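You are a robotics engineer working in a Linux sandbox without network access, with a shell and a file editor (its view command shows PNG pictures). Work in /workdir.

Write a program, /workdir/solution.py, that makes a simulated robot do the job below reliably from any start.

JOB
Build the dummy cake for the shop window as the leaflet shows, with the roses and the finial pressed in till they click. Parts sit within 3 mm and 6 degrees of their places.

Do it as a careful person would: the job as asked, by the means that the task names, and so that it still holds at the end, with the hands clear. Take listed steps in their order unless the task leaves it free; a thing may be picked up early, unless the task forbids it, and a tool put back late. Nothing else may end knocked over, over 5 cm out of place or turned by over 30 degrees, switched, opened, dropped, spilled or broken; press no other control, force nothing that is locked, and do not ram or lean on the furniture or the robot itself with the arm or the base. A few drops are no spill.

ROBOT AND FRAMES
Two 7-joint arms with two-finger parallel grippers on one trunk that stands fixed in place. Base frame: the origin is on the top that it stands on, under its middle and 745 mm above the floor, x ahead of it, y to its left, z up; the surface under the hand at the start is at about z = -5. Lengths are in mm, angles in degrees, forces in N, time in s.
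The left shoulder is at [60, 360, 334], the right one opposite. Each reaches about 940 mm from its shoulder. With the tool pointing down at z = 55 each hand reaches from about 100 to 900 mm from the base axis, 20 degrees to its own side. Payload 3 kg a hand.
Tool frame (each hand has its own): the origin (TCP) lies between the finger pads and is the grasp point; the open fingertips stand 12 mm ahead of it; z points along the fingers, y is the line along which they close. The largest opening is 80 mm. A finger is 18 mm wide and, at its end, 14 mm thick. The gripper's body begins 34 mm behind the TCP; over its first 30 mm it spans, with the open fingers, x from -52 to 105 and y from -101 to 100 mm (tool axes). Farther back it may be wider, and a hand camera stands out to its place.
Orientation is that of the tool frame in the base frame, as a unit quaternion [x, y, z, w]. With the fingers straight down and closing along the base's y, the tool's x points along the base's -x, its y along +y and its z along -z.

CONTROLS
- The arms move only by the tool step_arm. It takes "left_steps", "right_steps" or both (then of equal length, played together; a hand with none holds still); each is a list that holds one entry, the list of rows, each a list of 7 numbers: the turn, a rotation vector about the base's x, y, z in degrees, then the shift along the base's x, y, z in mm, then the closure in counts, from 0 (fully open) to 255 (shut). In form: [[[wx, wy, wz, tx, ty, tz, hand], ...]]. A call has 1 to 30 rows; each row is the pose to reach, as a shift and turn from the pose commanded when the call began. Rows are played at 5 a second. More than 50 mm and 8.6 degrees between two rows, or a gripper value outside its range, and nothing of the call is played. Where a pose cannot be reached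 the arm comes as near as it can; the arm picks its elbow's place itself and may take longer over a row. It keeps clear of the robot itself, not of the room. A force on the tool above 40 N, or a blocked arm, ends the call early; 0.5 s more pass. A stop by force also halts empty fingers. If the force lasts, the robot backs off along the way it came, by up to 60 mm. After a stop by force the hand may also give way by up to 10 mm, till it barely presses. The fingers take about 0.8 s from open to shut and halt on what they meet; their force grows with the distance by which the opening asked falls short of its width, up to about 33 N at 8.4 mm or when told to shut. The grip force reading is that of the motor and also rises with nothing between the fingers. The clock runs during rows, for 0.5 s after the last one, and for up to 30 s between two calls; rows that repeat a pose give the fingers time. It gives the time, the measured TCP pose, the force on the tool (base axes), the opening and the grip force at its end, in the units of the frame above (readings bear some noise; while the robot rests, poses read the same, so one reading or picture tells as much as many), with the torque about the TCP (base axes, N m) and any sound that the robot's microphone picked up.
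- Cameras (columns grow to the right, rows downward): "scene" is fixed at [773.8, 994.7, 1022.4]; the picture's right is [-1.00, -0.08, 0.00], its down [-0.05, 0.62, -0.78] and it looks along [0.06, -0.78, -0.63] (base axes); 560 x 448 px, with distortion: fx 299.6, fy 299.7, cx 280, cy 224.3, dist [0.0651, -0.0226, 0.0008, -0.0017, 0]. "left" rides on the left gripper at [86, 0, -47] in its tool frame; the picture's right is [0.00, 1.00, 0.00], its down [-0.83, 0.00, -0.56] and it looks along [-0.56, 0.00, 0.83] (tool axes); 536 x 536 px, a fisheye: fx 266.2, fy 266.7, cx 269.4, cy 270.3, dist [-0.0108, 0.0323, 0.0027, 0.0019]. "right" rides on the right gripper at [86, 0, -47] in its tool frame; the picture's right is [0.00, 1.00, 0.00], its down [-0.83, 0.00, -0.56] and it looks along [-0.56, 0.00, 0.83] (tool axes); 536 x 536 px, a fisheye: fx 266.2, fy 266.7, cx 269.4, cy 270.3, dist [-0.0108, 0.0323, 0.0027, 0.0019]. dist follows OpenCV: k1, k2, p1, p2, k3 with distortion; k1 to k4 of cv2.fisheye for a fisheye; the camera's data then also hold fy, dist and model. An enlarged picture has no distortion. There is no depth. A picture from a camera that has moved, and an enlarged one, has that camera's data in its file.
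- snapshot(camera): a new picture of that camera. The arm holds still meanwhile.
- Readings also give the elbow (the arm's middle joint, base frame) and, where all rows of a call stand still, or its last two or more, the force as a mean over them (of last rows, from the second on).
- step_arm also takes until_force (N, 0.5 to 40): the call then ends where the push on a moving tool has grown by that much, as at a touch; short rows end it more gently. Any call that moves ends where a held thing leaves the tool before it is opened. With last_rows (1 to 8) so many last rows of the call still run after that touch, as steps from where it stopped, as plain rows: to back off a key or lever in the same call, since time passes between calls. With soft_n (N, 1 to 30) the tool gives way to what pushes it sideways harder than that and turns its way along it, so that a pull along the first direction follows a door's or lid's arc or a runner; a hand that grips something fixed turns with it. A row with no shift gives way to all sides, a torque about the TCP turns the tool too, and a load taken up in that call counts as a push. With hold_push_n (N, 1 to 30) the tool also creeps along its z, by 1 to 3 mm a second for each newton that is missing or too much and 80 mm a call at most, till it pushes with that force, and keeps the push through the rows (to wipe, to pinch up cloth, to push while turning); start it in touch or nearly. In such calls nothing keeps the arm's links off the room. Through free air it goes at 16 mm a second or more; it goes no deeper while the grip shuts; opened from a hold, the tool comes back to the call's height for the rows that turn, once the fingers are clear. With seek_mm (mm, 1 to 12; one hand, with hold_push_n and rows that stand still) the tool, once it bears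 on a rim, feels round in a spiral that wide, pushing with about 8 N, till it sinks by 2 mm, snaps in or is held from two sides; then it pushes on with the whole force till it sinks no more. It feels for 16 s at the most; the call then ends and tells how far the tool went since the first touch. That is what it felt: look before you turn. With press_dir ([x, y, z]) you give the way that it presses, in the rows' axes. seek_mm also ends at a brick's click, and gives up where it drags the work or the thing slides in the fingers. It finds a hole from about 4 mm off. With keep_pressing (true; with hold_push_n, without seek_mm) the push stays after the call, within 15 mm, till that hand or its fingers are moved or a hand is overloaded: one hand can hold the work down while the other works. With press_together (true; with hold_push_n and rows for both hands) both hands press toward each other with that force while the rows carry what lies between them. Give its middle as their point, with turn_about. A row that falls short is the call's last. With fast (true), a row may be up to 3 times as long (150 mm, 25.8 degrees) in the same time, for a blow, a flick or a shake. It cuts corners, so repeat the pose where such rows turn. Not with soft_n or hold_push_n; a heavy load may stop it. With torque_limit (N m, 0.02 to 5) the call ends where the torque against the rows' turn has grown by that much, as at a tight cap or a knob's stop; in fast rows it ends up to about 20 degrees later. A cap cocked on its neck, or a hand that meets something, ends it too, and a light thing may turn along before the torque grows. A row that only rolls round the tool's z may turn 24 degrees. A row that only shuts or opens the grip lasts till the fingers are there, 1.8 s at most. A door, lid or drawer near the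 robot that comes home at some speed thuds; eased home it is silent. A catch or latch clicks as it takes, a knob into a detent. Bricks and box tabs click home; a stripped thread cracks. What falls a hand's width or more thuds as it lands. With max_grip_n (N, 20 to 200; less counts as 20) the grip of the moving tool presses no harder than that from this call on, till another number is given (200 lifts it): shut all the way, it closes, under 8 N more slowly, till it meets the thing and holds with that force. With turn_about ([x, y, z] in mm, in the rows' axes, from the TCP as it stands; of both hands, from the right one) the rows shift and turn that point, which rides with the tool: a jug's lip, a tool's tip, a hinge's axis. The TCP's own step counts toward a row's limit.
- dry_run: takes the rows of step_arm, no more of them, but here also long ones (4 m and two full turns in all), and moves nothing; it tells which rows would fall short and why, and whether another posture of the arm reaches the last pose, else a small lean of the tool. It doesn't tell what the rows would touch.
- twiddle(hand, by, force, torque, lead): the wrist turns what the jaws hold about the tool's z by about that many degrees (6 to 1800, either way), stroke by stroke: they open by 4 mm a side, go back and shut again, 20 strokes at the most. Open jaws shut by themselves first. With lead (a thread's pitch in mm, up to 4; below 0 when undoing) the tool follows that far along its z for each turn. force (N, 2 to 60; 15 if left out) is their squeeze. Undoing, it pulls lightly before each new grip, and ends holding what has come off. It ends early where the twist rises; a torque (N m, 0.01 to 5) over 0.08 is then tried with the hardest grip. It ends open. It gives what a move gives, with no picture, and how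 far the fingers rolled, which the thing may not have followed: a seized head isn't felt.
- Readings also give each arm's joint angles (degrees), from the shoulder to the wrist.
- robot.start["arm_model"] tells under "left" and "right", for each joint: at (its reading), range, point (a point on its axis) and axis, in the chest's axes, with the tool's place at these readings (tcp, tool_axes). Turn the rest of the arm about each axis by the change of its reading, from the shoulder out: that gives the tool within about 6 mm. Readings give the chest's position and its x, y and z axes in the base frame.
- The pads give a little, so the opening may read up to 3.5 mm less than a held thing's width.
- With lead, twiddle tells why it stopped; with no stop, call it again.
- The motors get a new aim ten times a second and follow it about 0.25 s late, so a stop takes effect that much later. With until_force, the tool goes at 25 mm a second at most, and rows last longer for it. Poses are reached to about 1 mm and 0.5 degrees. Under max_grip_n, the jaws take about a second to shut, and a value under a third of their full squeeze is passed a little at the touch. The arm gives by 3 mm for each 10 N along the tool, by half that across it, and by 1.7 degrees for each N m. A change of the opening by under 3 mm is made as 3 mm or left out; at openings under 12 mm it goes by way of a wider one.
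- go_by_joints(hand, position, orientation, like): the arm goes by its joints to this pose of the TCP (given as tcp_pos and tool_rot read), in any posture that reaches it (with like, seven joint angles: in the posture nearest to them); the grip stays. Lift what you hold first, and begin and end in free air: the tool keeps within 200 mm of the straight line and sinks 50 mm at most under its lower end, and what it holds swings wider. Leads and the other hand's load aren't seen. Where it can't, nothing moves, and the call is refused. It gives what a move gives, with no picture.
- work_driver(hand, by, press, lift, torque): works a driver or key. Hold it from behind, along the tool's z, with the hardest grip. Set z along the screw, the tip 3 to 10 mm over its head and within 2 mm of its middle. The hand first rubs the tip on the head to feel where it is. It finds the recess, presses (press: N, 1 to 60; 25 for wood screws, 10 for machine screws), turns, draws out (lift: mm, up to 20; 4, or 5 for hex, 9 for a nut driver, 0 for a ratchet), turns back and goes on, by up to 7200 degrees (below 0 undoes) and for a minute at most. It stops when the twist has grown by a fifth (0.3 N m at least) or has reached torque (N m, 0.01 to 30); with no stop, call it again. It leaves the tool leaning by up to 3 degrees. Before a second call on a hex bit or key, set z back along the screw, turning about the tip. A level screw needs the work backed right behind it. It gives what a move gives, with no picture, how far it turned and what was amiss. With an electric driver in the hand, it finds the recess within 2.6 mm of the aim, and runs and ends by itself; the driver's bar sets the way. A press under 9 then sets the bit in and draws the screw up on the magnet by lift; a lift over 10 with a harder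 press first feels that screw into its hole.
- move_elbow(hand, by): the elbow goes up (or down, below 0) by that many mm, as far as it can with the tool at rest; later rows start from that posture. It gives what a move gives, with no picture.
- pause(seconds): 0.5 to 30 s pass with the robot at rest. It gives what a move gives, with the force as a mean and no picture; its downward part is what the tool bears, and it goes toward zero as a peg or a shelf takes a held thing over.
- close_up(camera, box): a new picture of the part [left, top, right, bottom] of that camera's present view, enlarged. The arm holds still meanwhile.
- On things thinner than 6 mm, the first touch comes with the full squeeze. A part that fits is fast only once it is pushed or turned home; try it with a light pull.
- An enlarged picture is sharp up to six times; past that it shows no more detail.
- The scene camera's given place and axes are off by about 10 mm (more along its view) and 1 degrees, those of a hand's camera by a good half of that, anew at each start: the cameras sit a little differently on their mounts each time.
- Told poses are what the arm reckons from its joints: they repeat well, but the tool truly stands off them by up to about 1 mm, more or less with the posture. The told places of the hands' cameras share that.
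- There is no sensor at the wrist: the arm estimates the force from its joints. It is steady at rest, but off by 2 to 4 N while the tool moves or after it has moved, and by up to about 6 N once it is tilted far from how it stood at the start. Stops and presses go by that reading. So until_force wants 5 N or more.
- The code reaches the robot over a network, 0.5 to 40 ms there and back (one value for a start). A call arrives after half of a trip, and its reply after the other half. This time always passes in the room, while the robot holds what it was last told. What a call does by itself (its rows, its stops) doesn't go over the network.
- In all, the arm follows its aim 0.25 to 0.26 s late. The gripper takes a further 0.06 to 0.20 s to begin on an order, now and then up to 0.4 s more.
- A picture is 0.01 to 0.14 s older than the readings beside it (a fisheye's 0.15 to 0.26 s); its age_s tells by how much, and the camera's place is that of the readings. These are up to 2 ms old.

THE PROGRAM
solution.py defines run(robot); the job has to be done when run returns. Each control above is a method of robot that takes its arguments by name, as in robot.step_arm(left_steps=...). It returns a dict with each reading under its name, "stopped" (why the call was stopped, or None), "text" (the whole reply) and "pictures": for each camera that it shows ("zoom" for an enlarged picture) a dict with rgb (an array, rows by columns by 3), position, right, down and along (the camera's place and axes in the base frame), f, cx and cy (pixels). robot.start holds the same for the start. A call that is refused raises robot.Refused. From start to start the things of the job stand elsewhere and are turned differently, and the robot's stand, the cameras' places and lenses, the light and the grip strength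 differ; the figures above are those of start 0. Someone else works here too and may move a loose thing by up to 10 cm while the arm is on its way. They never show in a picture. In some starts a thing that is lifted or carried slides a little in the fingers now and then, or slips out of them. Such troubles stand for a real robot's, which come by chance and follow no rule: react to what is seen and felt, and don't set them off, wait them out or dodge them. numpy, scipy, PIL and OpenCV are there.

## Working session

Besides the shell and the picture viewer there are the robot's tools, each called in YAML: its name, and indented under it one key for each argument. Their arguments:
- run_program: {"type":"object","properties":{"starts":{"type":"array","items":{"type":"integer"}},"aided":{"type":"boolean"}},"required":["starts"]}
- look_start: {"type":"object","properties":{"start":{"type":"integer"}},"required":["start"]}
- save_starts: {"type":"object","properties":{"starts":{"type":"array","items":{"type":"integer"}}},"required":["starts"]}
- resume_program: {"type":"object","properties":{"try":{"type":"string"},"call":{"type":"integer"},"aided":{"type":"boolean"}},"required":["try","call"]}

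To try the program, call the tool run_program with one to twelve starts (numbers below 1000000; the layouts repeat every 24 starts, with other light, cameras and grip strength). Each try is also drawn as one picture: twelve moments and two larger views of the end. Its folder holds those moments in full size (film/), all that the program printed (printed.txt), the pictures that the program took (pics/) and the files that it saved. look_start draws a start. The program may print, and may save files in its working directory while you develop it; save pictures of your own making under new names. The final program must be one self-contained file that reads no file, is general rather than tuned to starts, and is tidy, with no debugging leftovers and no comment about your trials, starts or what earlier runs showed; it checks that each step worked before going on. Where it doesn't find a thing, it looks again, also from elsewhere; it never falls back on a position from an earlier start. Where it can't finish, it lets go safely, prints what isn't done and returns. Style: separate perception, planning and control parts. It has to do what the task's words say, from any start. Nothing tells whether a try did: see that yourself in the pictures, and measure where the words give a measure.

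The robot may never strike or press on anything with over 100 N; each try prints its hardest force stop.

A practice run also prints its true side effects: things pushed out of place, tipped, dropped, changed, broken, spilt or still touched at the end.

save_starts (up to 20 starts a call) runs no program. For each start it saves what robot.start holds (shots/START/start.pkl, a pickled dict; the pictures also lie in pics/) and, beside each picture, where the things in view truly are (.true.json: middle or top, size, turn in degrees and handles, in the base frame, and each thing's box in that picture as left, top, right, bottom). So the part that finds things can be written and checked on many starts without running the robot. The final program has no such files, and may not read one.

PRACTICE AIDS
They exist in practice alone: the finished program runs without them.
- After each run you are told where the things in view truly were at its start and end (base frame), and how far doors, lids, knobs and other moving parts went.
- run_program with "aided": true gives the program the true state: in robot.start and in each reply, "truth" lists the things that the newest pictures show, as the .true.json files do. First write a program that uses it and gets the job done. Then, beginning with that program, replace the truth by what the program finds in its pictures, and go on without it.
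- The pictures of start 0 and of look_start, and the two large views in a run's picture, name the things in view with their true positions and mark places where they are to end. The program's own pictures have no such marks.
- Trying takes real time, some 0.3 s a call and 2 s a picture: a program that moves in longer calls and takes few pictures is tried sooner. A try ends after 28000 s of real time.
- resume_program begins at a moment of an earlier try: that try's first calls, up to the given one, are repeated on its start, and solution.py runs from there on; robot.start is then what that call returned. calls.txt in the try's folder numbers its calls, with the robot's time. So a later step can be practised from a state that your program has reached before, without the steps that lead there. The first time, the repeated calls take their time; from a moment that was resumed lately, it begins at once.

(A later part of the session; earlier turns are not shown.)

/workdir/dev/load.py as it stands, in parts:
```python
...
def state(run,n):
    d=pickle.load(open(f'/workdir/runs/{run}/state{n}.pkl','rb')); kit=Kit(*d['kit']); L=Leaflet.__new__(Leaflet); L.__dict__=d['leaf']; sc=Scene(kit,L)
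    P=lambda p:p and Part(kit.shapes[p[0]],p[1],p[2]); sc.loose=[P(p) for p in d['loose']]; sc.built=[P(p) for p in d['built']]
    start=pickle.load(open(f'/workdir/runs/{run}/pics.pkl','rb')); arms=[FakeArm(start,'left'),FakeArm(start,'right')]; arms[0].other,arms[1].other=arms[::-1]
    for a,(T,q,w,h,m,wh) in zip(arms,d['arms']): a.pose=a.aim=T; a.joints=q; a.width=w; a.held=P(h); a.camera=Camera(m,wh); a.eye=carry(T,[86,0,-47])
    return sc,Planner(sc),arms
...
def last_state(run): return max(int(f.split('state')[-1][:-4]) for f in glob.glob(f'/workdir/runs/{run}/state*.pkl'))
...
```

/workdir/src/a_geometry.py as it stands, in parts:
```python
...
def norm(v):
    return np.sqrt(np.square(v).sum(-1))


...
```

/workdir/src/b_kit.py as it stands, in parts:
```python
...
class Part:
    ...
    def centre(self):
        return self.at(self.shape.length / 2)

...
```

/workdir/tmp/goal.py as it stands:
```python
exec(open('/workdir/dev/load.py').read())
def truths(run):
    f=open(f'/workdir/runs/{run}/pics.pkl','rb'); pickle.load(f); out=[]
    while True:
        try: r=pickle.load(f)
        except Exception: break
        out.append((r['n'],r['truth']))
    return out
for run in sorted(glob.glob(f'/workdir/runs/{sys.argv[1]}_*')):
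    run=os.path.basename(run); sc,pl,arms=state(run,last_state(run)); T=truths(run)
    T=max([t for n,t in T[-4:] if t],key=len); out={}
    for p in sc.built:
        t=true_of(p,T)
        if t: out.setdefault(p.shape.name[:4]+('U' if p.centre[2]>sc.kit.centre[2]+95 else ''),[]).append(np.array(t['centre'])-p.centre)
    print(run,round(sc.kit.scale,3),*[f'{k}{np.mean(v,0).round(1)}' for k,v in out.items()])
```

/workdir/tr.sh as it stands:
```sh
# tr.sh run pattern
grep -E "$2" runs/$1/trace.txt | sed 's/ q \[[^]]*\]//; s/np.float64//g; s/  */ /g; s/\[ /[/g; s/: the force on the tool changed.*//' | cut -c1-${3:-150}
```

View /workdir/tmp/a.png

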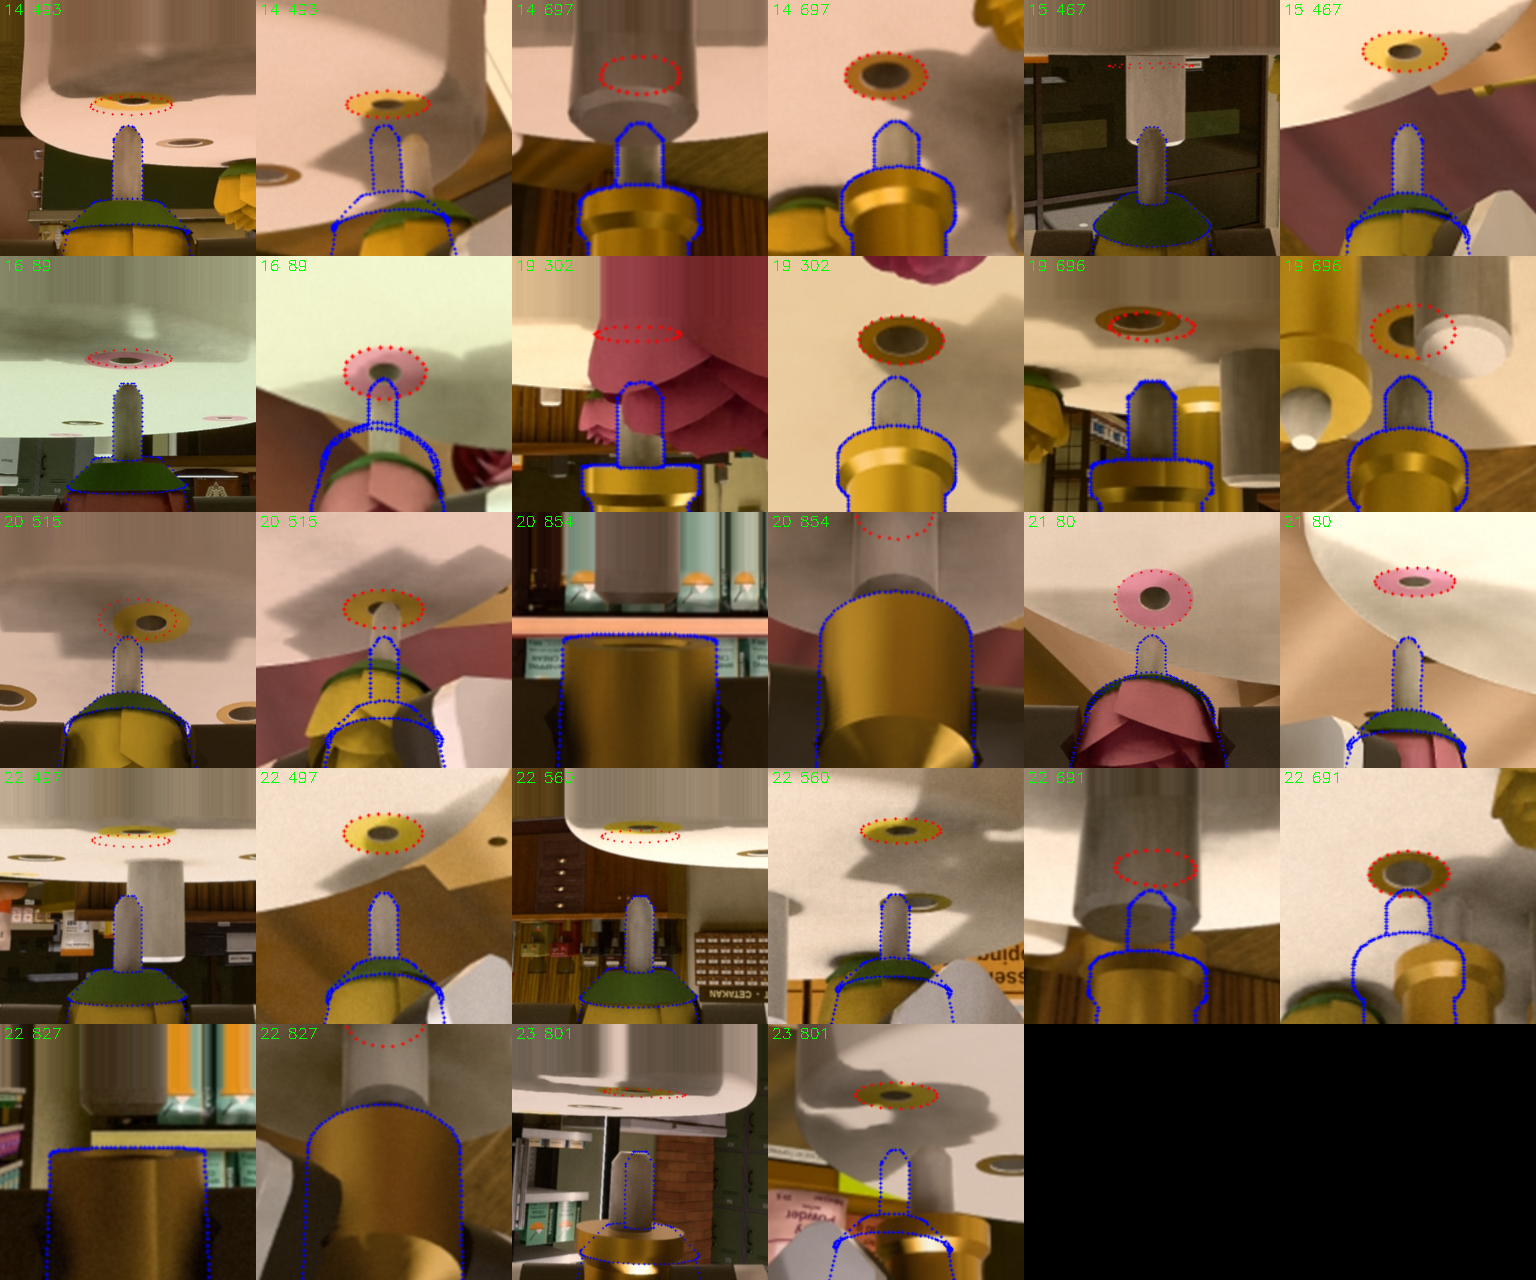

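```bash
cd /workdir && cp -r src tmp/src_017 && cat > tmp/geo.py <<'E'
exec(open('/workdir/tmp/goal.py').read().split('for run in')[0])
rows=[]
for run in sorted(glob.glob(f'/workdir/runs/017_*')):
    run=os.path.basename(run); sc,pl,arms=state(run,last_state(run)); TT=truths(run); s=sc.kit.scale
    T=max([t for n,t in TT[-4:] if t],key=len); T0=max([t for n,t in TT[:30] if t],key=len)
    z=lambda n,f=lambda z:True:np.mean([t['centre'][2] for t in T if t['name']==n and f(t['centre'][2]-sc.kit.centre[2])])
    P=np.array([t['centre'] for t in T if t['name']=='pink sugar rose']); 
    size=[t['size'] for t in T0 if t['name']=='middle cake tier'][0]
    r=[z('pink sugar rose'),z('cake pillar',lambda z:z<60),z('middle cake tier'),z('yellow sugar rose'),z('cake pillar',lambda z:z>60),z('top cake tier')]
    lying=[t['centre'][2] for t in T0 if t['name']=='cake pillar' and t['tilt']==90 and t['centre'][2]-sc.kit.centre[2]<-72*s]
    rows.append((np.array(r)-sc.kit.centre[2])/s); print(run,round(s,3),len(P),(norm((P-P.mean(0))[:,:2]).mean()/90).round(3),size,rows[-1],np.round((np.array(lying)-sc.kit.centre[2])/s,1))
print(np.mean(rows,0),np.std(rows,0))
print([round(float((p.centre-sc.kit.centre)[2]/s),2) for p in sc.built])
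E
python3 tmp/geo.py; for s in 14 15 16 17 18 19 20 21 22 23; do echo -n "$s: "; sh tr.sh 017_start$s '^ *# held' 200 | awk '{print $3"("$NF")"}' | sort -n | head -12 | tr '\n' ' '; echo; done; cat src/c_views.py
```

```text
017_start14 0.981 6 0.982 [150.0, 150.0, 76.0] [  3.19  20.53  86.82 104.15 120.47 182.68] [-80.4]
017_start15 1.005 6 1.007 [154.0, 154.0, 78.0] [  4.2   21.12  87.8  104.72 121.64 183.34] [-79.4 -79.4 -79.4 -79.4 -79.4]
017_start16 0.976 6 0.977 [149.0, 149.0, 75.0] [  3.53  20.95  87.55 104.97 121.37 182.85] [-79.5]
017_start17 0.973 6 0.976 [149.0, 149.0, 75.0] [  3.61  20.05  86.83 104.3  120.74 182.38] [-79.6]
017_start18 0.965 6 0.962 [147.0, 147.0, 75.0] [  3.54  20.11  87.46 104.03 121.64 182.77] []
017_start19 1.019 6 1.019 [156.0, 156.0, 79.0] [  3.71  20.39  87.13 103.82 120.5  182.34] [-79.7 -79.7 -79.7]
017_start20 0.953 6 0.952 [145.0, 145.0, 74.0] [  3.54  20.33  87.48 104.26 121.05 182.95] [-79.3 -79.3]
017_start21 0.97 6 0.97 [148.0, 148.0, 75.0] [  3.32  19.81  86.81 103.3  120.82 182.66] [-80.2]
017_start22 0.957 6 0.958 [146.0, 146.0, 74.0] [  4.02  20.74  87.61 104.33 121.05 182.7 ] []
017_start23 0.982 6 0.982 [150.0, 150.0, 76.0] [  4.24  20.53  87.73 105.04 121.33 183.44] [-79.3]
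[  3.69  20.46  87.32 104.29 121.06 182.81] [0.34 0.39 0.37 0.5  0.41 0.34]
[3.41, 3.41, 3.41, 3.41, 3.41, 3.41, 20.71, 20.71, 20.71, 87.66, 105.01, 105.01, 105.01, 122.31, 122.31, 122.31, 183.91, 228.81]
14: 0.64(14.6) 0.69(14.6) 0.7(14.6) 0.71(14.6) 0.71(20.4) 0.72(53.0) 0.73(14.6) 0.74(14.6) 0.75(14.6) 0.76(14.6) 0.77(14.6) 0.77(20.4) 
15: 0.63(21.6) 0.74(21.6) 0.77(21.1) 0.77(21.1) 0.77(21.3) 0.77(23.0) 0.78(21.1) 0.8(21.1) 0.8(68.0) 0.81(21.1) 0.82(21.3) 0.83(21.1) 
16: 0.7(20.5) 0.73(20.5) 0.75(20.8) 0.77(20.5) 0.77(21.0) 0.78(20.5) 0.78(20.5) 0.8(20.5) 0.81(20.5) 0.82(20.8) 0.82(30.7) 0.84(15.4) 
17: 0.54(20.4) 0.61(20.7) 0.7(14.2) 0.71(20.7) 0.71(3.6) 0.72(20.7) 0.72(3.5) 0.73(21.1) 0.73(21.4) 0.77(14.2) 0.77(20.4) 0.78(20.4) 
18: 0.58(20.2) 0.59(22.1) 0.65(21.8) 0.67(21.8) 0.72(19.9) 0.74(20.2) 0.75(19.9) 0.76(19.9) 0.76(19.9) 0.79(14.3) 0.79(20.4) 0.79(25.5) 
19: 0.61(21.4) 0.63(21.4) 0.67(22.5) 0.75(27.2) 0.76(21.2) 0.76(21.4) 0.77(21.2) 0.78(21.2) 0.78(21.8) 0.8(21.2) 0.8(21.2) 0.8(21.2) 
20: 0.7(19.8) 0.7(19.8) 0.71(19.8) 0.71(19.8) 0.71(19.8) 0.72(19.8) 0.72(19.8) 0.72(20.1) 0.74(19.8) 0.74(19.9) 0.75(20.1) 0.76(19.8) 
21: 0.61(20.2) 0.63(20.0) 0.65(20.0) 0.65(20.2) 0.68(20.2) 0.7(20.7) 0.71(22.2) 0.73(20.0) 0.75(20.0) 0.76(20.0) 0.76(20.0) 0.76(21.3) 
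22: 0.68(20.5) 0.68(21.8) 0.71(14.4) 0.73(14.4) 0.73(20.3) 0.74(14.4) 0.74(14.4) 0.74(14.4) 0.76(14.4) 0.76(14.4) 0.76(20.3) 0.77(14.4) 
23: 0.51(13.8) 0.61(13.8) 0.62(13.8) 0.62(14.0) 0.64(13.8) 0.68(13.8) 0.71(13.8) 0.72(13.8) 0.8(14.5) 0.83(20.7) 0.83(20.7) 0.86(15.0) 
# ======================================================================================
# Perception: pictures and the cameras' mounts
# ======================================================================================

def told_frame(picture):
    axes = np.column_stack([picture["right"], picture["down"], picture["along"]])
    return pose(Rotation.from_matrix(axes).as_matrix(), picture["position"])


@dataclass(eq=False)
class Camera:
    """What has been learnt about a hand's camera."""
    mount: np.ndarray = field(default_factory=pose)     # its true frame in its told frame
    white: np.ndarray = field(default_factory=lambda: np.ones(3))   # how it shows icing


class View:
    """A picture with the geometry of the camera that took it."""

    def __init__(self, picture, camera, blinds=()):
        self.rgb, self.camera, self.told = picture["rgb"], camera, told_frame(picture)
        self.focal = np.array([picture["f"], picture.get("fy", picture["f"])], float)
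        self.middle = np.array([picture["cx"], picture["cy"]], float)
        self.fisheye = np.array(picture["dist"]) if picture.get("model") == "fisheye" else None
        self.size = np.array(self.rgb.shape[1::-1])
        self.blinds = blinds        # convex solids in front of the scene, as corner points
        self.evidence = None

    @property
    def frame(self):
        return self.told @ self.camera.mount

    @property
    def position(self):
        return self.frame[:3, 3]

    def project(self, points, frame=None):
        frame = self.frame if frame is None else frame
        q = (np.asarray(points) - frame[:3, 3]) @ frame[:3, :3]
        if self.fisheye is None:
            return q[..., :2] / np.maximum(q[..., 2:], 1) * self.focal + self.middle
        off = np.maximum(norm(q[..., :2]), 1e-9)
        theta = np.arctan2(off, q[..., 2])
        bent = theta * np.polyval([*self.fisheye[::-1], 1], theta ** 2)
        return q[..., :2] * (bent / off)[..., None] * self.focal + self.middle

    def pixel_indices(self, points):
        """The columns and the rows of the pixels nearest to where points show."""
        return np.moveaxis(np.clip(self.project(points) + 0.5, 0, self.size - 1).astype(int), -1, 0)

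    def rays(self, pixels):
        flat = (np.asarray(pixels, float) - self.middle) / self.focal
        if self.fisheye is not None:
            flat = cv2.fisheye.undistortPoints(flat.reshape(1, -1, 2), np.eye(3),
                                               self.fisheye).reshape(flat.shape)
        return unit(flat @ self.frame[:3, :2].T + self.frame[:3, 2])

    def on_plane(self, pixels, point, normal=Z):
        rays = self.rays(pixels)
        return self.position + rays * ((point - self.position) @ normal / (rays @ normal))[..., None]

    def px_per_mm(self, point):
        return self.focal[0] / max((point - self.position) @ self.frame[:3, 2], 1)

    def inside(self, pixels, margin=0):
        return ((pixels >= margin) & (pixels <= self.size - 1 - margin)).all(-1)

    def shows(self, points, margin=0):
        return self.inside(self.project(points), margin)

    def clear_of(self, hulls):
        """A mask of the pixels, off the picture's border, that none of these solids covers."""
        mask = np.pad(np.ones(self.size[::-1] - 2, np.uint8), 1)
        frame = self.frame
        for hull in hulls:
            ahead = hull[(hull - frame[:3, 3]) @ frame[:3, 2] > 5]
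            if len(ahead):
                pixels = self.project(ahead, frame).round().astype(np.int32)
                cv2.fillConvexPoly(mask, cv2.convexHull(np.clip(pixels, -20000, 20000)), 0)
        return mask


def sample(image, pixels):
    """Interpolated values of an image at a (rows, columns, 2) array of pixels."""
    return cv2.remap(image, np.ascontiguousarray(pixels, np.float32), None, cv2.INTER_LINEAR,
                     borderMode=cv2.BORDER_REPLICATE)


def blur(image, sigma):
    return cv2.GaussianBlur(image, (0, 0), sigma)


def disc(radius):
    return cv2.getStructuringElement(cv2.MORPH_ELLIPSE, (2 * int(radius) + 1,) * 2)


def peaks(image, spacing, least):
    """Pixels of the local maxima of an image, the highest first."""
    rows, columns = np.nonzero((image == cv2.dilate(image, disc(spacing))) & (image > least))
    order = np.argsort(-image[rows, columns])
    return np.column_stack([columns, rows])[order].astype(float)


def ridge(strength, offsets, preference=1.0):
    """For each row of edge strengths: the offset of its peak, to a fraction of a step,
    and the peak's height."""
    rows = np.arange(len(strength))
    k = (strength * preference)[:, 1:-1].argmax(1) + 1
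    before, top, after = (strength[rows, k + i] for i in (-1, 0, 1))
    part = np.clip(0.5 * (before - after) / np.minimum(before - 2 * top + after, -1e-9), -1, 1)
    return offsets[k] + part * (offsets[1] - offsets[0]), top


def dark_spots(view, point, normal=Z, width=9.0):
    """Where the small dark spots of a picture lie, if they lie in the given plane."""
    shrink = min(1.0, 8 / (width * view.px_per_mm(point)))
    grey = view.rgb[..., 1:].mean(2, dtype=np.float32)
    grey = np.log(cv2.resize(grey, None, fx=shrink, fy=shrink, interpolation=cv2.INTER_AREA) + 10)
    depth = blur(cv2.morphologyEx(grey, cv2.MORPH_BLACKHAT, disc(6)), 1.2)
    pixels = (peaks(depth * (grey + depth > np.log(70)), 3, 0.2)[:400] + 0.5) / shrink - 0.5
    return view.on_plane(pixels, point, normal) if len(pixels) else np.zeros((0, 3))


def fit_circle(view, centre, radius, normal=Z, reach=2.0):
    """The middle of the circular edge of about this radius near the given point, or None."""
    spokes = ring(1, np.arange(0, 360, 7.5))
    terms = np.column_stack([spokes[:, :2], np.ones(len(spokes))])
    axes, found, image = frame_along(normal), radius, view.rgb.astype(np.float32)
    if not view.shows(centre + radius * spokes @ axes.T, 2).all():
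        return None
    for span in (reach, 0.6 * reach, 0.8):
        radii = found + np.arange(-span - 0.3, span + 0.35, 0.1)
        points = centre + radii[:, None] * (spokes @ axes.T)[:, None]
        strips = cv2.GaussianBlur(sample(image, view.project(points)), (7, 1), 1.5)
        edges, _ = ridge(norm(np.gradient(strips, axis=1)), radii)
        weights = np.ones(len(spokes))
        for _ in range(8):
            fit = np.linalg.lstsq(terms * weights[:, None], edges * weights, rcond=None)[0]
            errors = edges - terms @ fit
            weights = 1 / np.hypot(1, errors / 0.15)
        centre, found = centre + axes[:, :2] @ fit[:2], fit[2]
    good = np.median(abs(errors)) < 0.2 and abs(found - radius) < 0.4 + 0.08 * radius
    return centre if good else None


def match_pattern(spots, pattern, slack):
    """Lay a flat pattern over spots, both as complex numbers. Gives the mean miss, the
    pattern's middle and its complex turn and stretch, which is within slack of 1."""
    first, second = np.meshgrid(spots, spots)
    factors = (second - first) / (pattern[1] - pattern[0])
    fits = abs(abs(factors) - 1) < slack
    if not fits.any():
        return np.inf, 0j, 1 + 0j
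    factors = factors[fits]
    middles = first[fits] - factors * pattern[0]
    misses = np.mean([np.minimum(abs((middles + factors * p)[:, None] - spots).min(1), 10)
                      for p in pattern], axis=0)
    best = misses.argmin()
    return misses[best], middles[best], factors[best]


def flat(points):
    return points[..., 0] + 1j * points[..., 1]


def sight_kit(view, height=80.0):
    """A rough place of the bottom tier from its nine sockets in one picture, or None."""
    ahead = view.on_plane(view.size / 2, height * Z)
    spots = dark_spots(view, ahead)
    spots = flat(spots[norm(spots - ahead) < 450])
    pattern = flat(np.vstack([PINK_SOCKETS[[0, 3, 1, 2, 4, 5]], GOLD_SOCKETS]))
    miss, middle, factor = match_pattern(spots, pattern, 0.2)
    if miss > 2.5:
        return None
    yaw = (np.angle(factor, deg=True) + 60) % 120 - 60
    return Kit([middle.real, middle.imag, height], yaw, abs(factor))


def pink_rings(view):
    """The indices and pixels of the pink socket rings that an enlarged picture shows."""
    kit = sight_kit(view)
    if kit is None:
        return [], []
    centres = [fit_circle(view, p, SOCKET_RING * kit.scale, reach=2.5) for p in kit.at(PINK_SOCKETS)]
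    seen = [i for i, centre in enumerate(centres) if centre is not None]
    return seen, np.array([view.project(centres[i]) for i in seen])


def calibrate(views, rough):
    """Solves for the cameras' mounts (set in place) and the kit's place and scale, from
    pictures of the bottom tier. Gives the kit, or None if the pictures do not agree."""
    cameras = list(dict.fromkeys(view.camera for view in views))
    sightings = [(view, *pink_rings(view)) for view in views]
    sightings = [s for s in sightings if len(s[1]) >= 3]
    if any(sum(s[0].camera is camera for s in sightings) < 4 for camera in cameras):
        return None

    def errors(x):
        for camera, m in zip(cameras, x[5:].reshape(-1, 6)):
            camera.mount = pose(turn_matrix(m[3:]), m[:3])
        rings = carry(pose(turn(Z, x[3]), x[:3]), x[4] * PINK_SOCKETS)
        return np.concatenate([(view.project(rings[seen]) - pixels).ravel() / view.px_per_mm(x[:3])
                               for view, seen, pixels in sightings] + [0.02 * x[5:]])

    start = np.r_[rough.centre, rough.yaw, rough.scale, np.zeros(6 * len(cameras))]
    x = least_squares(errors, start, loss="soft_l1", f_scale=0.5, x_scale="jac").x
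    if np.median(abs(errors(x))) > 0.6:
        return None
    kit = Kit(x[:3], x[3], x[4])
    icing = kit.at(ring(np.c_[[30, 72, 105]], np.arange(0, 360, 20), np.c_[[0, 0, -20]]))
    colours = np.vstack([sample(s[0].rgb, s[0].project(icing)).reshape(-1, 3) for s in sightings]) + 1.0
    colours = colours[colours.max(1) <= max(243, np.percentile(colours.max(1), 3))]
    colours = colours[colours.max(1) >= np.median(colours.max(1))]
    for camera in cameras:
        camera.white = np.median(colours / colours[:, 1:2], axis=0)
    return kit
```

```bash
cd /workdir && cat tmp/ed.py; sed -n '/^def climb/,$p' src/a_geometry.py; sed -n '/^class Planner/,$p' src/g_planner.py
```

```text
def edit(p,*pairs):
    s=open(p).read()
    for a,b in pairs:
        assert s.count(a)==1,(p,s.count(a),a[:60])
        s=s.replace(a,b)
    open(p,'w').write(s)
def span(p,a,b,new):
    s=open(p).read(); i=s.index(a); j=s.index(b,i) if b else len(s); open(p,'w').write(s[:i]+new+s[j:])
def climb(score, guesses, spreads, keep=12, brood=20):
    """Improves rows of parameters by random steps of shrinking spread. Gives the kept rows,
    the best first. score takes the rows and the present spread."""
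    random = np.random.default_rng(0)
    for spread in spreads:
        best = guesses[np.argsort(-score(guesses, spread))[:keep]]
        young = np.repeat(best, brood, axis=0)
        guesses = np.vstack([best, young + spread * random.normal(size=young.shape)])
    return best


def tool_down(yaw=0.0, pitch=0.0):
    """Fingers down, camera toward the robot; pitch raises the camera's side."""
    return turn(Z, yaw) @ turn(Y, pitch) @ np.diag([-1.0, 1.0, -1.0])


class Planner:
    DETOUR, RISKY = 8.0, 16.0       # costs: of a regrip, and of a grip that is better avoided
    GIVE = 5.0      # as a last resort, a finger may push a small loose part this far aside

    def __init__(self, scene, failed_grips=()):
        self.scene, self.kit, self.failed_grips = scene, scene.kit, list(failed_grips)
        kit, leaflet, half = scene.kit, scene.leaflet, scene.leaflet.half_width + 4
        self.blocks = [(inverse(kit.frame), block * kit.scale) for block in (kit.table, BOARD, RACK)]
        self.blocks += [(inverse(leaflet.frame), np.array([[-8, -half, 0], [2, half, leaflet.HEIGHT * half]])),
                        (inverse(leaflet.stand), np.array([[-220, -half, -9], [0, half, 0]]))]

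    def gap(self, spheres, ignore=(), ground=True, give=0.0):
        """The least distance of each set of balls from the things on the table, up to 60 mm.
        Small loose parts are taken to give way by the given distance."""
        points, radii = spheres[..., :3].reshape(-1, 3), spheres[..., 3].ravel()
        gaps = np.full(len(points), 60.0)
        for into, (low, high) in self.blocks[0 if ground else 3:]:
            out = abs(carry(into, points) - (low + high) / 2) - (high - low) / 2
            gaps = np.minimum(gaps, norm(np.maximum(out, 0)) + np.minimum(out.max(1), 0) - radii)
        low, high = (points - radii[:, None]).min(0, initial=1e6), (points + radii[:, None]).max(0, initial=-1e6)
        for part in [self.kit.bottom_tier] + self.scene.loose + self.scene.built:
            reach = np.hypot(part.shape.length / 2, part.shape.radius) + 25
            if part not in ignore and norm(np.clip(part.centre, low, high) - part.centre) < reach:
                near = np.nonzero(norm(points - part.centre) - radii < reach)[0]
                slack = give * (part in self.scene.loose and not part.shape.is_tier) - 0.5
                gaps[near] = np.minimum(gaps[near], part.distance(points[near]) - radii[near] + slack)
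        return gaps.reshape(spheres.shape[:-1]).min(-1)

    @staticmethod
    def hand_balls(tools, widths, stride=1):
        finger = FINGER[::stride] + np.multiply.outer(np.broadcast_to(widths, len(tools)) / 2, [[0, 1, 0, 0]])
        local = np.concatenate([finger, finger * [1, -1, 1, 1], np.tile(BODY[::stride], (len(tools), 1, 1))], 1)
        return np.concatenate([carry(tools, local[..., :3]), local[..., 3:]], 2)

    @staticmethod
    def load_balls(tools, held):
        shape = held.shape
        if shape.is_tier:
            points = carry(held.frame, ring(shape.radius - 8, np.arange(0, 360, 20), np.c_[[8, 40]]).reshape(-1, 3))
            radii = np.full(len(points), 10.0)
        else:
            z = np.linspace(0.08, 0.92, 9) * shape.length
            points, radii = held.at(z), np.minimum(shape.radius_at(z), np.minimum(z, shape.length - z))
        return np.insert(carry(tools, points), 3, radii, 2)

    @staticmethod
    def arm_balls(arm, postures):
        _, places, axes = arm.chain.forward(postures)
        elbow, wrist, flange = places[:, 3], places[:, 5], places[:, 6]
        points = [elbow + share * (wrist - elbow) for share in (0, 0.25, 0.5, 0.75, 1)]
        points += [wrist + 70 * axes[:, 5], wrist - 70 * axes[:, 5], flange]
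        return np.insert(np.stack(points, 1), 3, [100, 100, 90, 85, 70, 60, 60, 65], 2)

    def arm_gap(self, arm, postures, tools):
        """How far an arm's links stay from the things on the table, and arm and hand from
        the other arm."""
        other = arm.other
        others = np.vstack([self.arm_balls(other, other.joints)[0], self.hand_balls(other.pose[None], 80)[0, ::3]])
        links = self.arm_balls(arm, postures)
        mine = np.concatenate([links, self.hand_balls(tools, 80)[:, ::3]], 1)[:, :, None]
        apart = norm(mine[..., :3] - others[:, :3]) - mine[..., 3] - others[:, 3]
        return np.minimum(self.gap(links), apart.min((1, 2), initial=60) - 15)

    def assess(self, arm, tools, widths, costs, ignore=(), margin=0.0, rise=HOVER, give=0.0):
        """Yields the index and the move for each pose that the arm can come down to."""
        widths, costs = np.broadcast_to(widths, len(tools)), np.broadcast_to(costs, len(tools))

        def hand_gap(height, give=0.0):
            return self.gap(self.hand_balls(shifted(tools[k], height * Z), widths[k]), ignore, give=give) - margin

        k = np.nonzero(norm(tools[:, :3, 3] - 200 * tools[:, :3, 2] - arm.chain.shoulder) < 800)[0]
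        for height in 0, 4, 14, 30:
            k = k[hand_gap(height, give) > 0.3]
        if not len(k):
            return
        postures, strain = arm.chain.solve(tools[k])
        k, postures, strain = (a[np.isfinite(strain)] for a in (k, postures, strain))
        if not len(k):
            return
        strain += arm.chain.converge(shifted(tools[k], rise * Z), postures)[1]
        room, beside = self.arm_gap(arm, postures, tools[k]), np.min([hand_gap(h) for h in (4, 14, 30)], axis=0)
        total = (costs[k] + strain / 2 + np.exp(-hand_gap(0) / 2) + 6 * np.exp(-beside / 1.3) + np.exp(-room / 15)
                 + abs(tools[k, 1, 3] - arm.chain.shoulder[1]) / 600)
        for i in np.nonzero(np.isfinite(total) & (room > 3))[0]:
            yield k[i], Move(arm, tools[k[i]], postures[i], widths[k[i]], total[i])

    def choose(self, arm, tools, widths=80.0, costs=0.0, **options):
        return min((move for _, move in self.assess(arm, tools, widths, costs, **options)),
                   key=lambda move: move.cost, default=None)

    def setting(self, arm, held, foot, yaws=range(0, 360, 10), margin=0.0):
        """How the arm can stand a part, given in the tool's frame, upright on a spot."""
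        if held.axis[2] > -0.4 or abs(held.axis[1]) > 0.3 or held.axis[0] > 0.3:
            return None
        rotations = turn(Z, yaws) @ swing(held.axis, Z)
        width = grip_places(held.shape)[0, 1] + RELEASE
        return self.choose(arm, pose(rotations, foot - rotations @ held.foot), width, margin=margin, rise=RETREAT)

    def lean_costs(self, arm, shape, foot):
        """For each lean that will do: how hard it is to stand such a part on a spot with it."""
        costs = {}
        for lean in [90] if shape.is_tier else SETTING_LEANS:
            axis = -turn(Y, -lean) @ X
            held = Part(shape, PAD_MIDDLE - axis * grip_places(shape)[0, 0], axis)
            move = self.setting(arm, held, foot, np.arange(0, 360, 15), margin=2 if shape.name == "pillar" else 0.5)
            if move:
                costs[lean] = move.cost + (max(0, 70 - lean) / 25) ** 2
        return costs

    def grip(self, arm, part, lean_costs, limit=np.inf, like=None):
        """The best grip on a part. One whose lean has no cost given is charged the detour
        of laying the part down and gripping it anew. One that is like a failed grip, or
        unlike a given one, costs more."""
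        tools, thickness, leans, risk = grip_options(part)
        tilt = angle_between(tools[:, :3, 2], -Z)
        to_level = abs(90 - angle_between(tools[:, :3, 2], part.axis))
        direct = np.array([lean_costs.get(lean, np.inf) for lean in leans])
        costs = risk + np.minimum(direct, self.DETOUR + tilt / 60 + np.minimum((to_level / 40) ** 4, 4 + to_level / 30))
        for tool in self.failed_grips:
            costs += 2 * (unlikeness(tools, tool) < 25)
        if like is not None:
            costs += np.minimum(unlikeness(tools, like) / 20, 2)
        i, spare = grid(range(len(tools)), [9, 4.5]).T
        i = i.astype(int)
        tools, widths, costs = tools[i], np.minimum(thickness[i] + spare, 80), costs[i] + 1.2 * (spare < 9)

        def assess(k):
            k = k[self.gap(self.hand_balls(tools[k], widths[k], stride=12), [part], give=self.GIVE) > 0]
            hand = self.hand_balls(tools[k], widths[k])
            k = k[(part.distance(hand[..., :3]) - hand[..., 3]).min(1) > 0.5]
            return [move for _, move in self.assess(arm, tools[k], widths[k], costs[k], [part], give=self.GIVE)]

        return cheapest(costs, assess, limit)

    def pick(self, parts, lean_costs, limit=np.inf):
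        """The part that is easiest to take, with one of the arms that have lean costs, and the grip."""
        best = None, None
        for part, arm in product(parts, lean_costs):
            move = self.grip(arm, part, lean_costs[arm], limit)
            if move:
                best, limit = (part, move), move.cost
        return best

    def clearing(self, parts, lean_costs, limit):
        """A loose part to move away, so that one of these can be taken at less than the limit,
        and the grip on it."""
        small = [part for part in self.scene.loose if not part.shape.is_tier]
        for count, part in product((1, 2, 4, None), parts):
            near = sorted((p for p in (small if count else self.scene.loose) if p is not part),
                          key=lambda p: norm(p.centre - part.centre) - 2 * p.centre[2])[:count]
            cleared = copy(self.scene)
            cleared.loose = [p for p in cleared.loose if p not in near]
            _, wished = Planner(cleared, self.failed_grips).pick([part], lean_costs, limit)
            if wished:
                hand = self.hand_balls(shifted(wished.tool, np.c_[[0, 14, 30]] * Z), wished.width)
                blockers = [p for p in near if (p.distance(hand[..., :3]) - hand[..., 3]).min() < 3]
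                blocker, move = self.pick(blockers, dict.fromkeys(lean_costs, {}), limit)
                if move:
                    return blocker, move
        return None

    def free_spots(self, radius):
        """Level places with nothing near them, and a cost for each."""
        spots = self.kit.at(grid(np.arange(-200, 121, 20), np.arange(-533, 534, 26), [0]))
        spots[:, 2] = self.kit.ground(spots)
        around = self.kit.ground(spots[:, None] + ring(radius, np.arange(0, 360, 20)))
        spots = spots[(abs(around - spots[:, 2:]) > 1).sum(1) < 2]
        room = self.gap(np.insert(spots + 10 * Z, 3, radius, 1)[:, None], ground=False)
        costs = (self.kit.at(RACK[1])[2] - spots[:, 2]) / 20 + np.exp(-room / 15)
        return spots[room > 3], costs[room > 3]

    def laying(self, arm, held, lean_costs):
        """How to lay a held part down so that it can be gripped with one of these leans."""
        shape = held.shape
        height, thickness = grip_places(shape)[0]
        spots, spot_costs = self.free_spots(max(shape.length / 2, shape.radius) + 12)
        spot_costs = spot_costs + norm(spots - arm.pose[:3, 3]) / 500
        if shape.is_tier:
            moves = (self.setting(arm, held, spot) for spot in spots[np.argsort(spot_costs)])
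            return next(filter(None, moves), None)
        k, yaws, leans = grid(np.argsort(spot_costs)[:60], np.arange(0, 360, 30) + self.kit.yaw,
                              [lean for lean in lean_costs if lean <= 60] or [45]).T
        k, axes = k.astype(int), ring(1, yaws)
        centres = spots[k] + (shape.radius + 0.5) * Z
        costs = spot_costs[k] + [lean_costs.get(lean, 0) for lean in leans]
        regrips = grip_poses(grip_axes(axes, np.cross(Z, axes), leans),
                             centres + (height - shape.length / 2) * axes, np.array([0, 15.0 - shape.radius]))
        slope = 90 - angle_between(held.axis, Z)

        def lay_for(chosen):
            fits = sorted(self.assess(arm, regrips[chosen], thickness + 30, costs[chosen]),
                          key=lambda fit: fit[1].cost)[:12]
            if not fits:
                return []
            i, share, roll = grid(range(len(fits)), np.linspace(0, 1, 1 + int(abs(slope) / 14)),
                                  [0, -30, 30, -15, 15] if abs(held.axis[1]) > 0.1 else [0]).T
            i = i.astype(int)
            j = chosen[[index for index, _ in fits]][i]
            tips = np.radians(-slope * share)[:, None]
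            aims = axes[j] * np.cos(tips) + Z * np.sin(tips)
            rotations = frame_along(aims, 1e-3 * axes[j] * np.sign(tips) - Z) @ turn(Z, roll) @ frame_along(held.axis, Z + 1e-3 * X).T
            rests = centres[j] - (hover(shape, self.kit.ground, np.hstack([centres[j], aims]))[:, None] - 1) * Z
            tools, width = pose(rotations, rests - rotations @ held.centre), min(arm.width + RELEASE, 80)
            hand = self.hand_balls(tools, width)
            falls = np.maximum(spots[k[j], 2] + 1 - (hand[..., 2] - hand[..., 3]).min(1), 0)
            total = np.array([move.cost for _, move in fits])[i] + abs(slope * share) / 8 + abs(roll) / 30 + falls
            return [move for _, move in self.assess(arm, shifted(tools, falls[:, None] * Z), width, total)]

        return cheapest(costs + 2, lay_for)

    def pressing(self, arms, part):
        """A pose with the shut fingertips just over a built part."""
        tools = pose([tool_down(yaw) for yaw in range(-90, 91, 30)], part.at(part.shape.length + 15))
        moves = [self.choose(arm, tools, 0, ignore=[part], rise=RETREAT) for arm in arms]
        return min(filter(None, moves), key=lambda move: move.cost, default=None)

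    def showing(self, arm):
        """A pose in which the other hand's camera can see a held tier from below."""
        return self.choose(arm, pose([tool_down(yaw) for yaw in range(-90, 91, 30)], [430, 0, 460]), rise=0)

    def lookout(self, arm, targets, from_above=False, from_below=False):
        """A place to the side from which an arm's camera sees some points past the other hand,
        and across that hand's own line of sight."""
        elevations, distance = ([45], 200) if from_above else ([-30], 290) if from_below else ([18, 26, 34], 410)
        azimuths, elevations, dips = grid(np.arange(45, 136, 15), elevations, [12, 28]).T
        eyes = (targets[0] if from_below else self.kit.centre) + ring(distance, self.kit.yaw + arm.side * azimuths)
        eyes[:, 2] = targets[0][2] + norm((eyes - targets[0])[:, :2]) * np.tan(np.radians(elevations))
        tools = np.array([arm.viewpoint(tool_down(heading(targets[0] - eye), pitch), eye)
                          for eye, pitch in zip(eyes, elevations + dips - 56)])
        sights = unit(eyes[:, None] - targets)
        points = (targets + np.geomspace(6, 250, 24)[:, None, None, None] * sights).swapaxes(0, 1).reshape(len(eyes), -1, 3)
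        hand = self.hand_balls(arm.other.pose[None], arm.other.width)[0]
        clear = np.minimum(self.gap(np.insert(points + 12 * Z, 3, 0, 2), ground=False),
                           (norm(points[:, :, None] - hand[:, :3]) - hand[:, 3]).min((1, 2)))
        along = abs(sights[:, 0] @ unit(arm.other.eye - targets[0]))
        costs = 12 * np.exp(-np.maximum(clear, -3) / 3) + 6 * along ** 4 + norm(eyes - arm.eye) / 400
        return self.choose(arm, tools, costs=costs, margin=25, rise=0)

    def overlook(self, arm, point, used):
        """A place from which an arm's camera looks down on a point, apart from those used."""
        azimuths, yaws = grid(np.arange(0, 360, 45), np.arange(-135, 136, 45)).T
        sights = ring(0.37, azimuths, 0.93)
        eyes = point + 290 * sights
        tools = np.array([arm.viewpoint(tool_down(yaw, 15 + 15 * np.cos(np.radians(azimuth - yaw))), eye)
                          for azimuth, yaw, eye in zip(azimuths, yaws, eyes)])
        clear = self.gap(np.insert(point + sights[:, None] * np.arange(70, 290, 20)[:, None], 3, 0, 2))
        turns = norm(turn_vector(tools[:, :3, :3] @ arm.pose[:3, :3].T))
        costs = 6 * np.exp(-np.maximum(clear, -10) / 20) + turns / 60 + norm(eyes - arm.eye) / 300
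        costs += sum(10 * np.exp(-(norm(eyes - eye) / 110) ** 2) for eye in used)
        return self.choose(arm, tools, costs=costs, margin=25, rise=0)

    def route(self, move):
        """Postures on the way to a move: the lowest arch that keeps well clear of everything,
        or else the one with the most room."""
        arm, best, least = move.arm, None, -14
        for level in 0, 140, 200, 270, 340, 410, 480:
            stops = [arm.joints, arm.chain.lifted(arm.joints, level), arm.chain.lifted(move.posture, level), move.posture]
            way = np.vstack([np.linspace(a, b, int(abs(b - a).max() / 2) + 2) for a, b in zip(stops, stops[1:])])
            tools = arm.chain.forward(way)[0]
            gaps = np.minimum(self.gap(self.hand_balls(tools, arm.width)), self.arm_gap(arm, way, tools) + 15)
            if arm.held:
                gaps = np.minimum(gaps, self.gap(self.load_balls(tools, arm.held)))
            wanted = np.min([np.minimum(gaps[end] - 3 + norm(way - way[end]) / 2, 22) for end in (0, -1)], axis=0)
            spare = (gaps - wanted).min()
            if spare > 0:
                return stops[1:]
            if spare > least and (gaps > np.minimum(wanted, 6)).all():
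                best, least = stops[1:], spare
        return best
```

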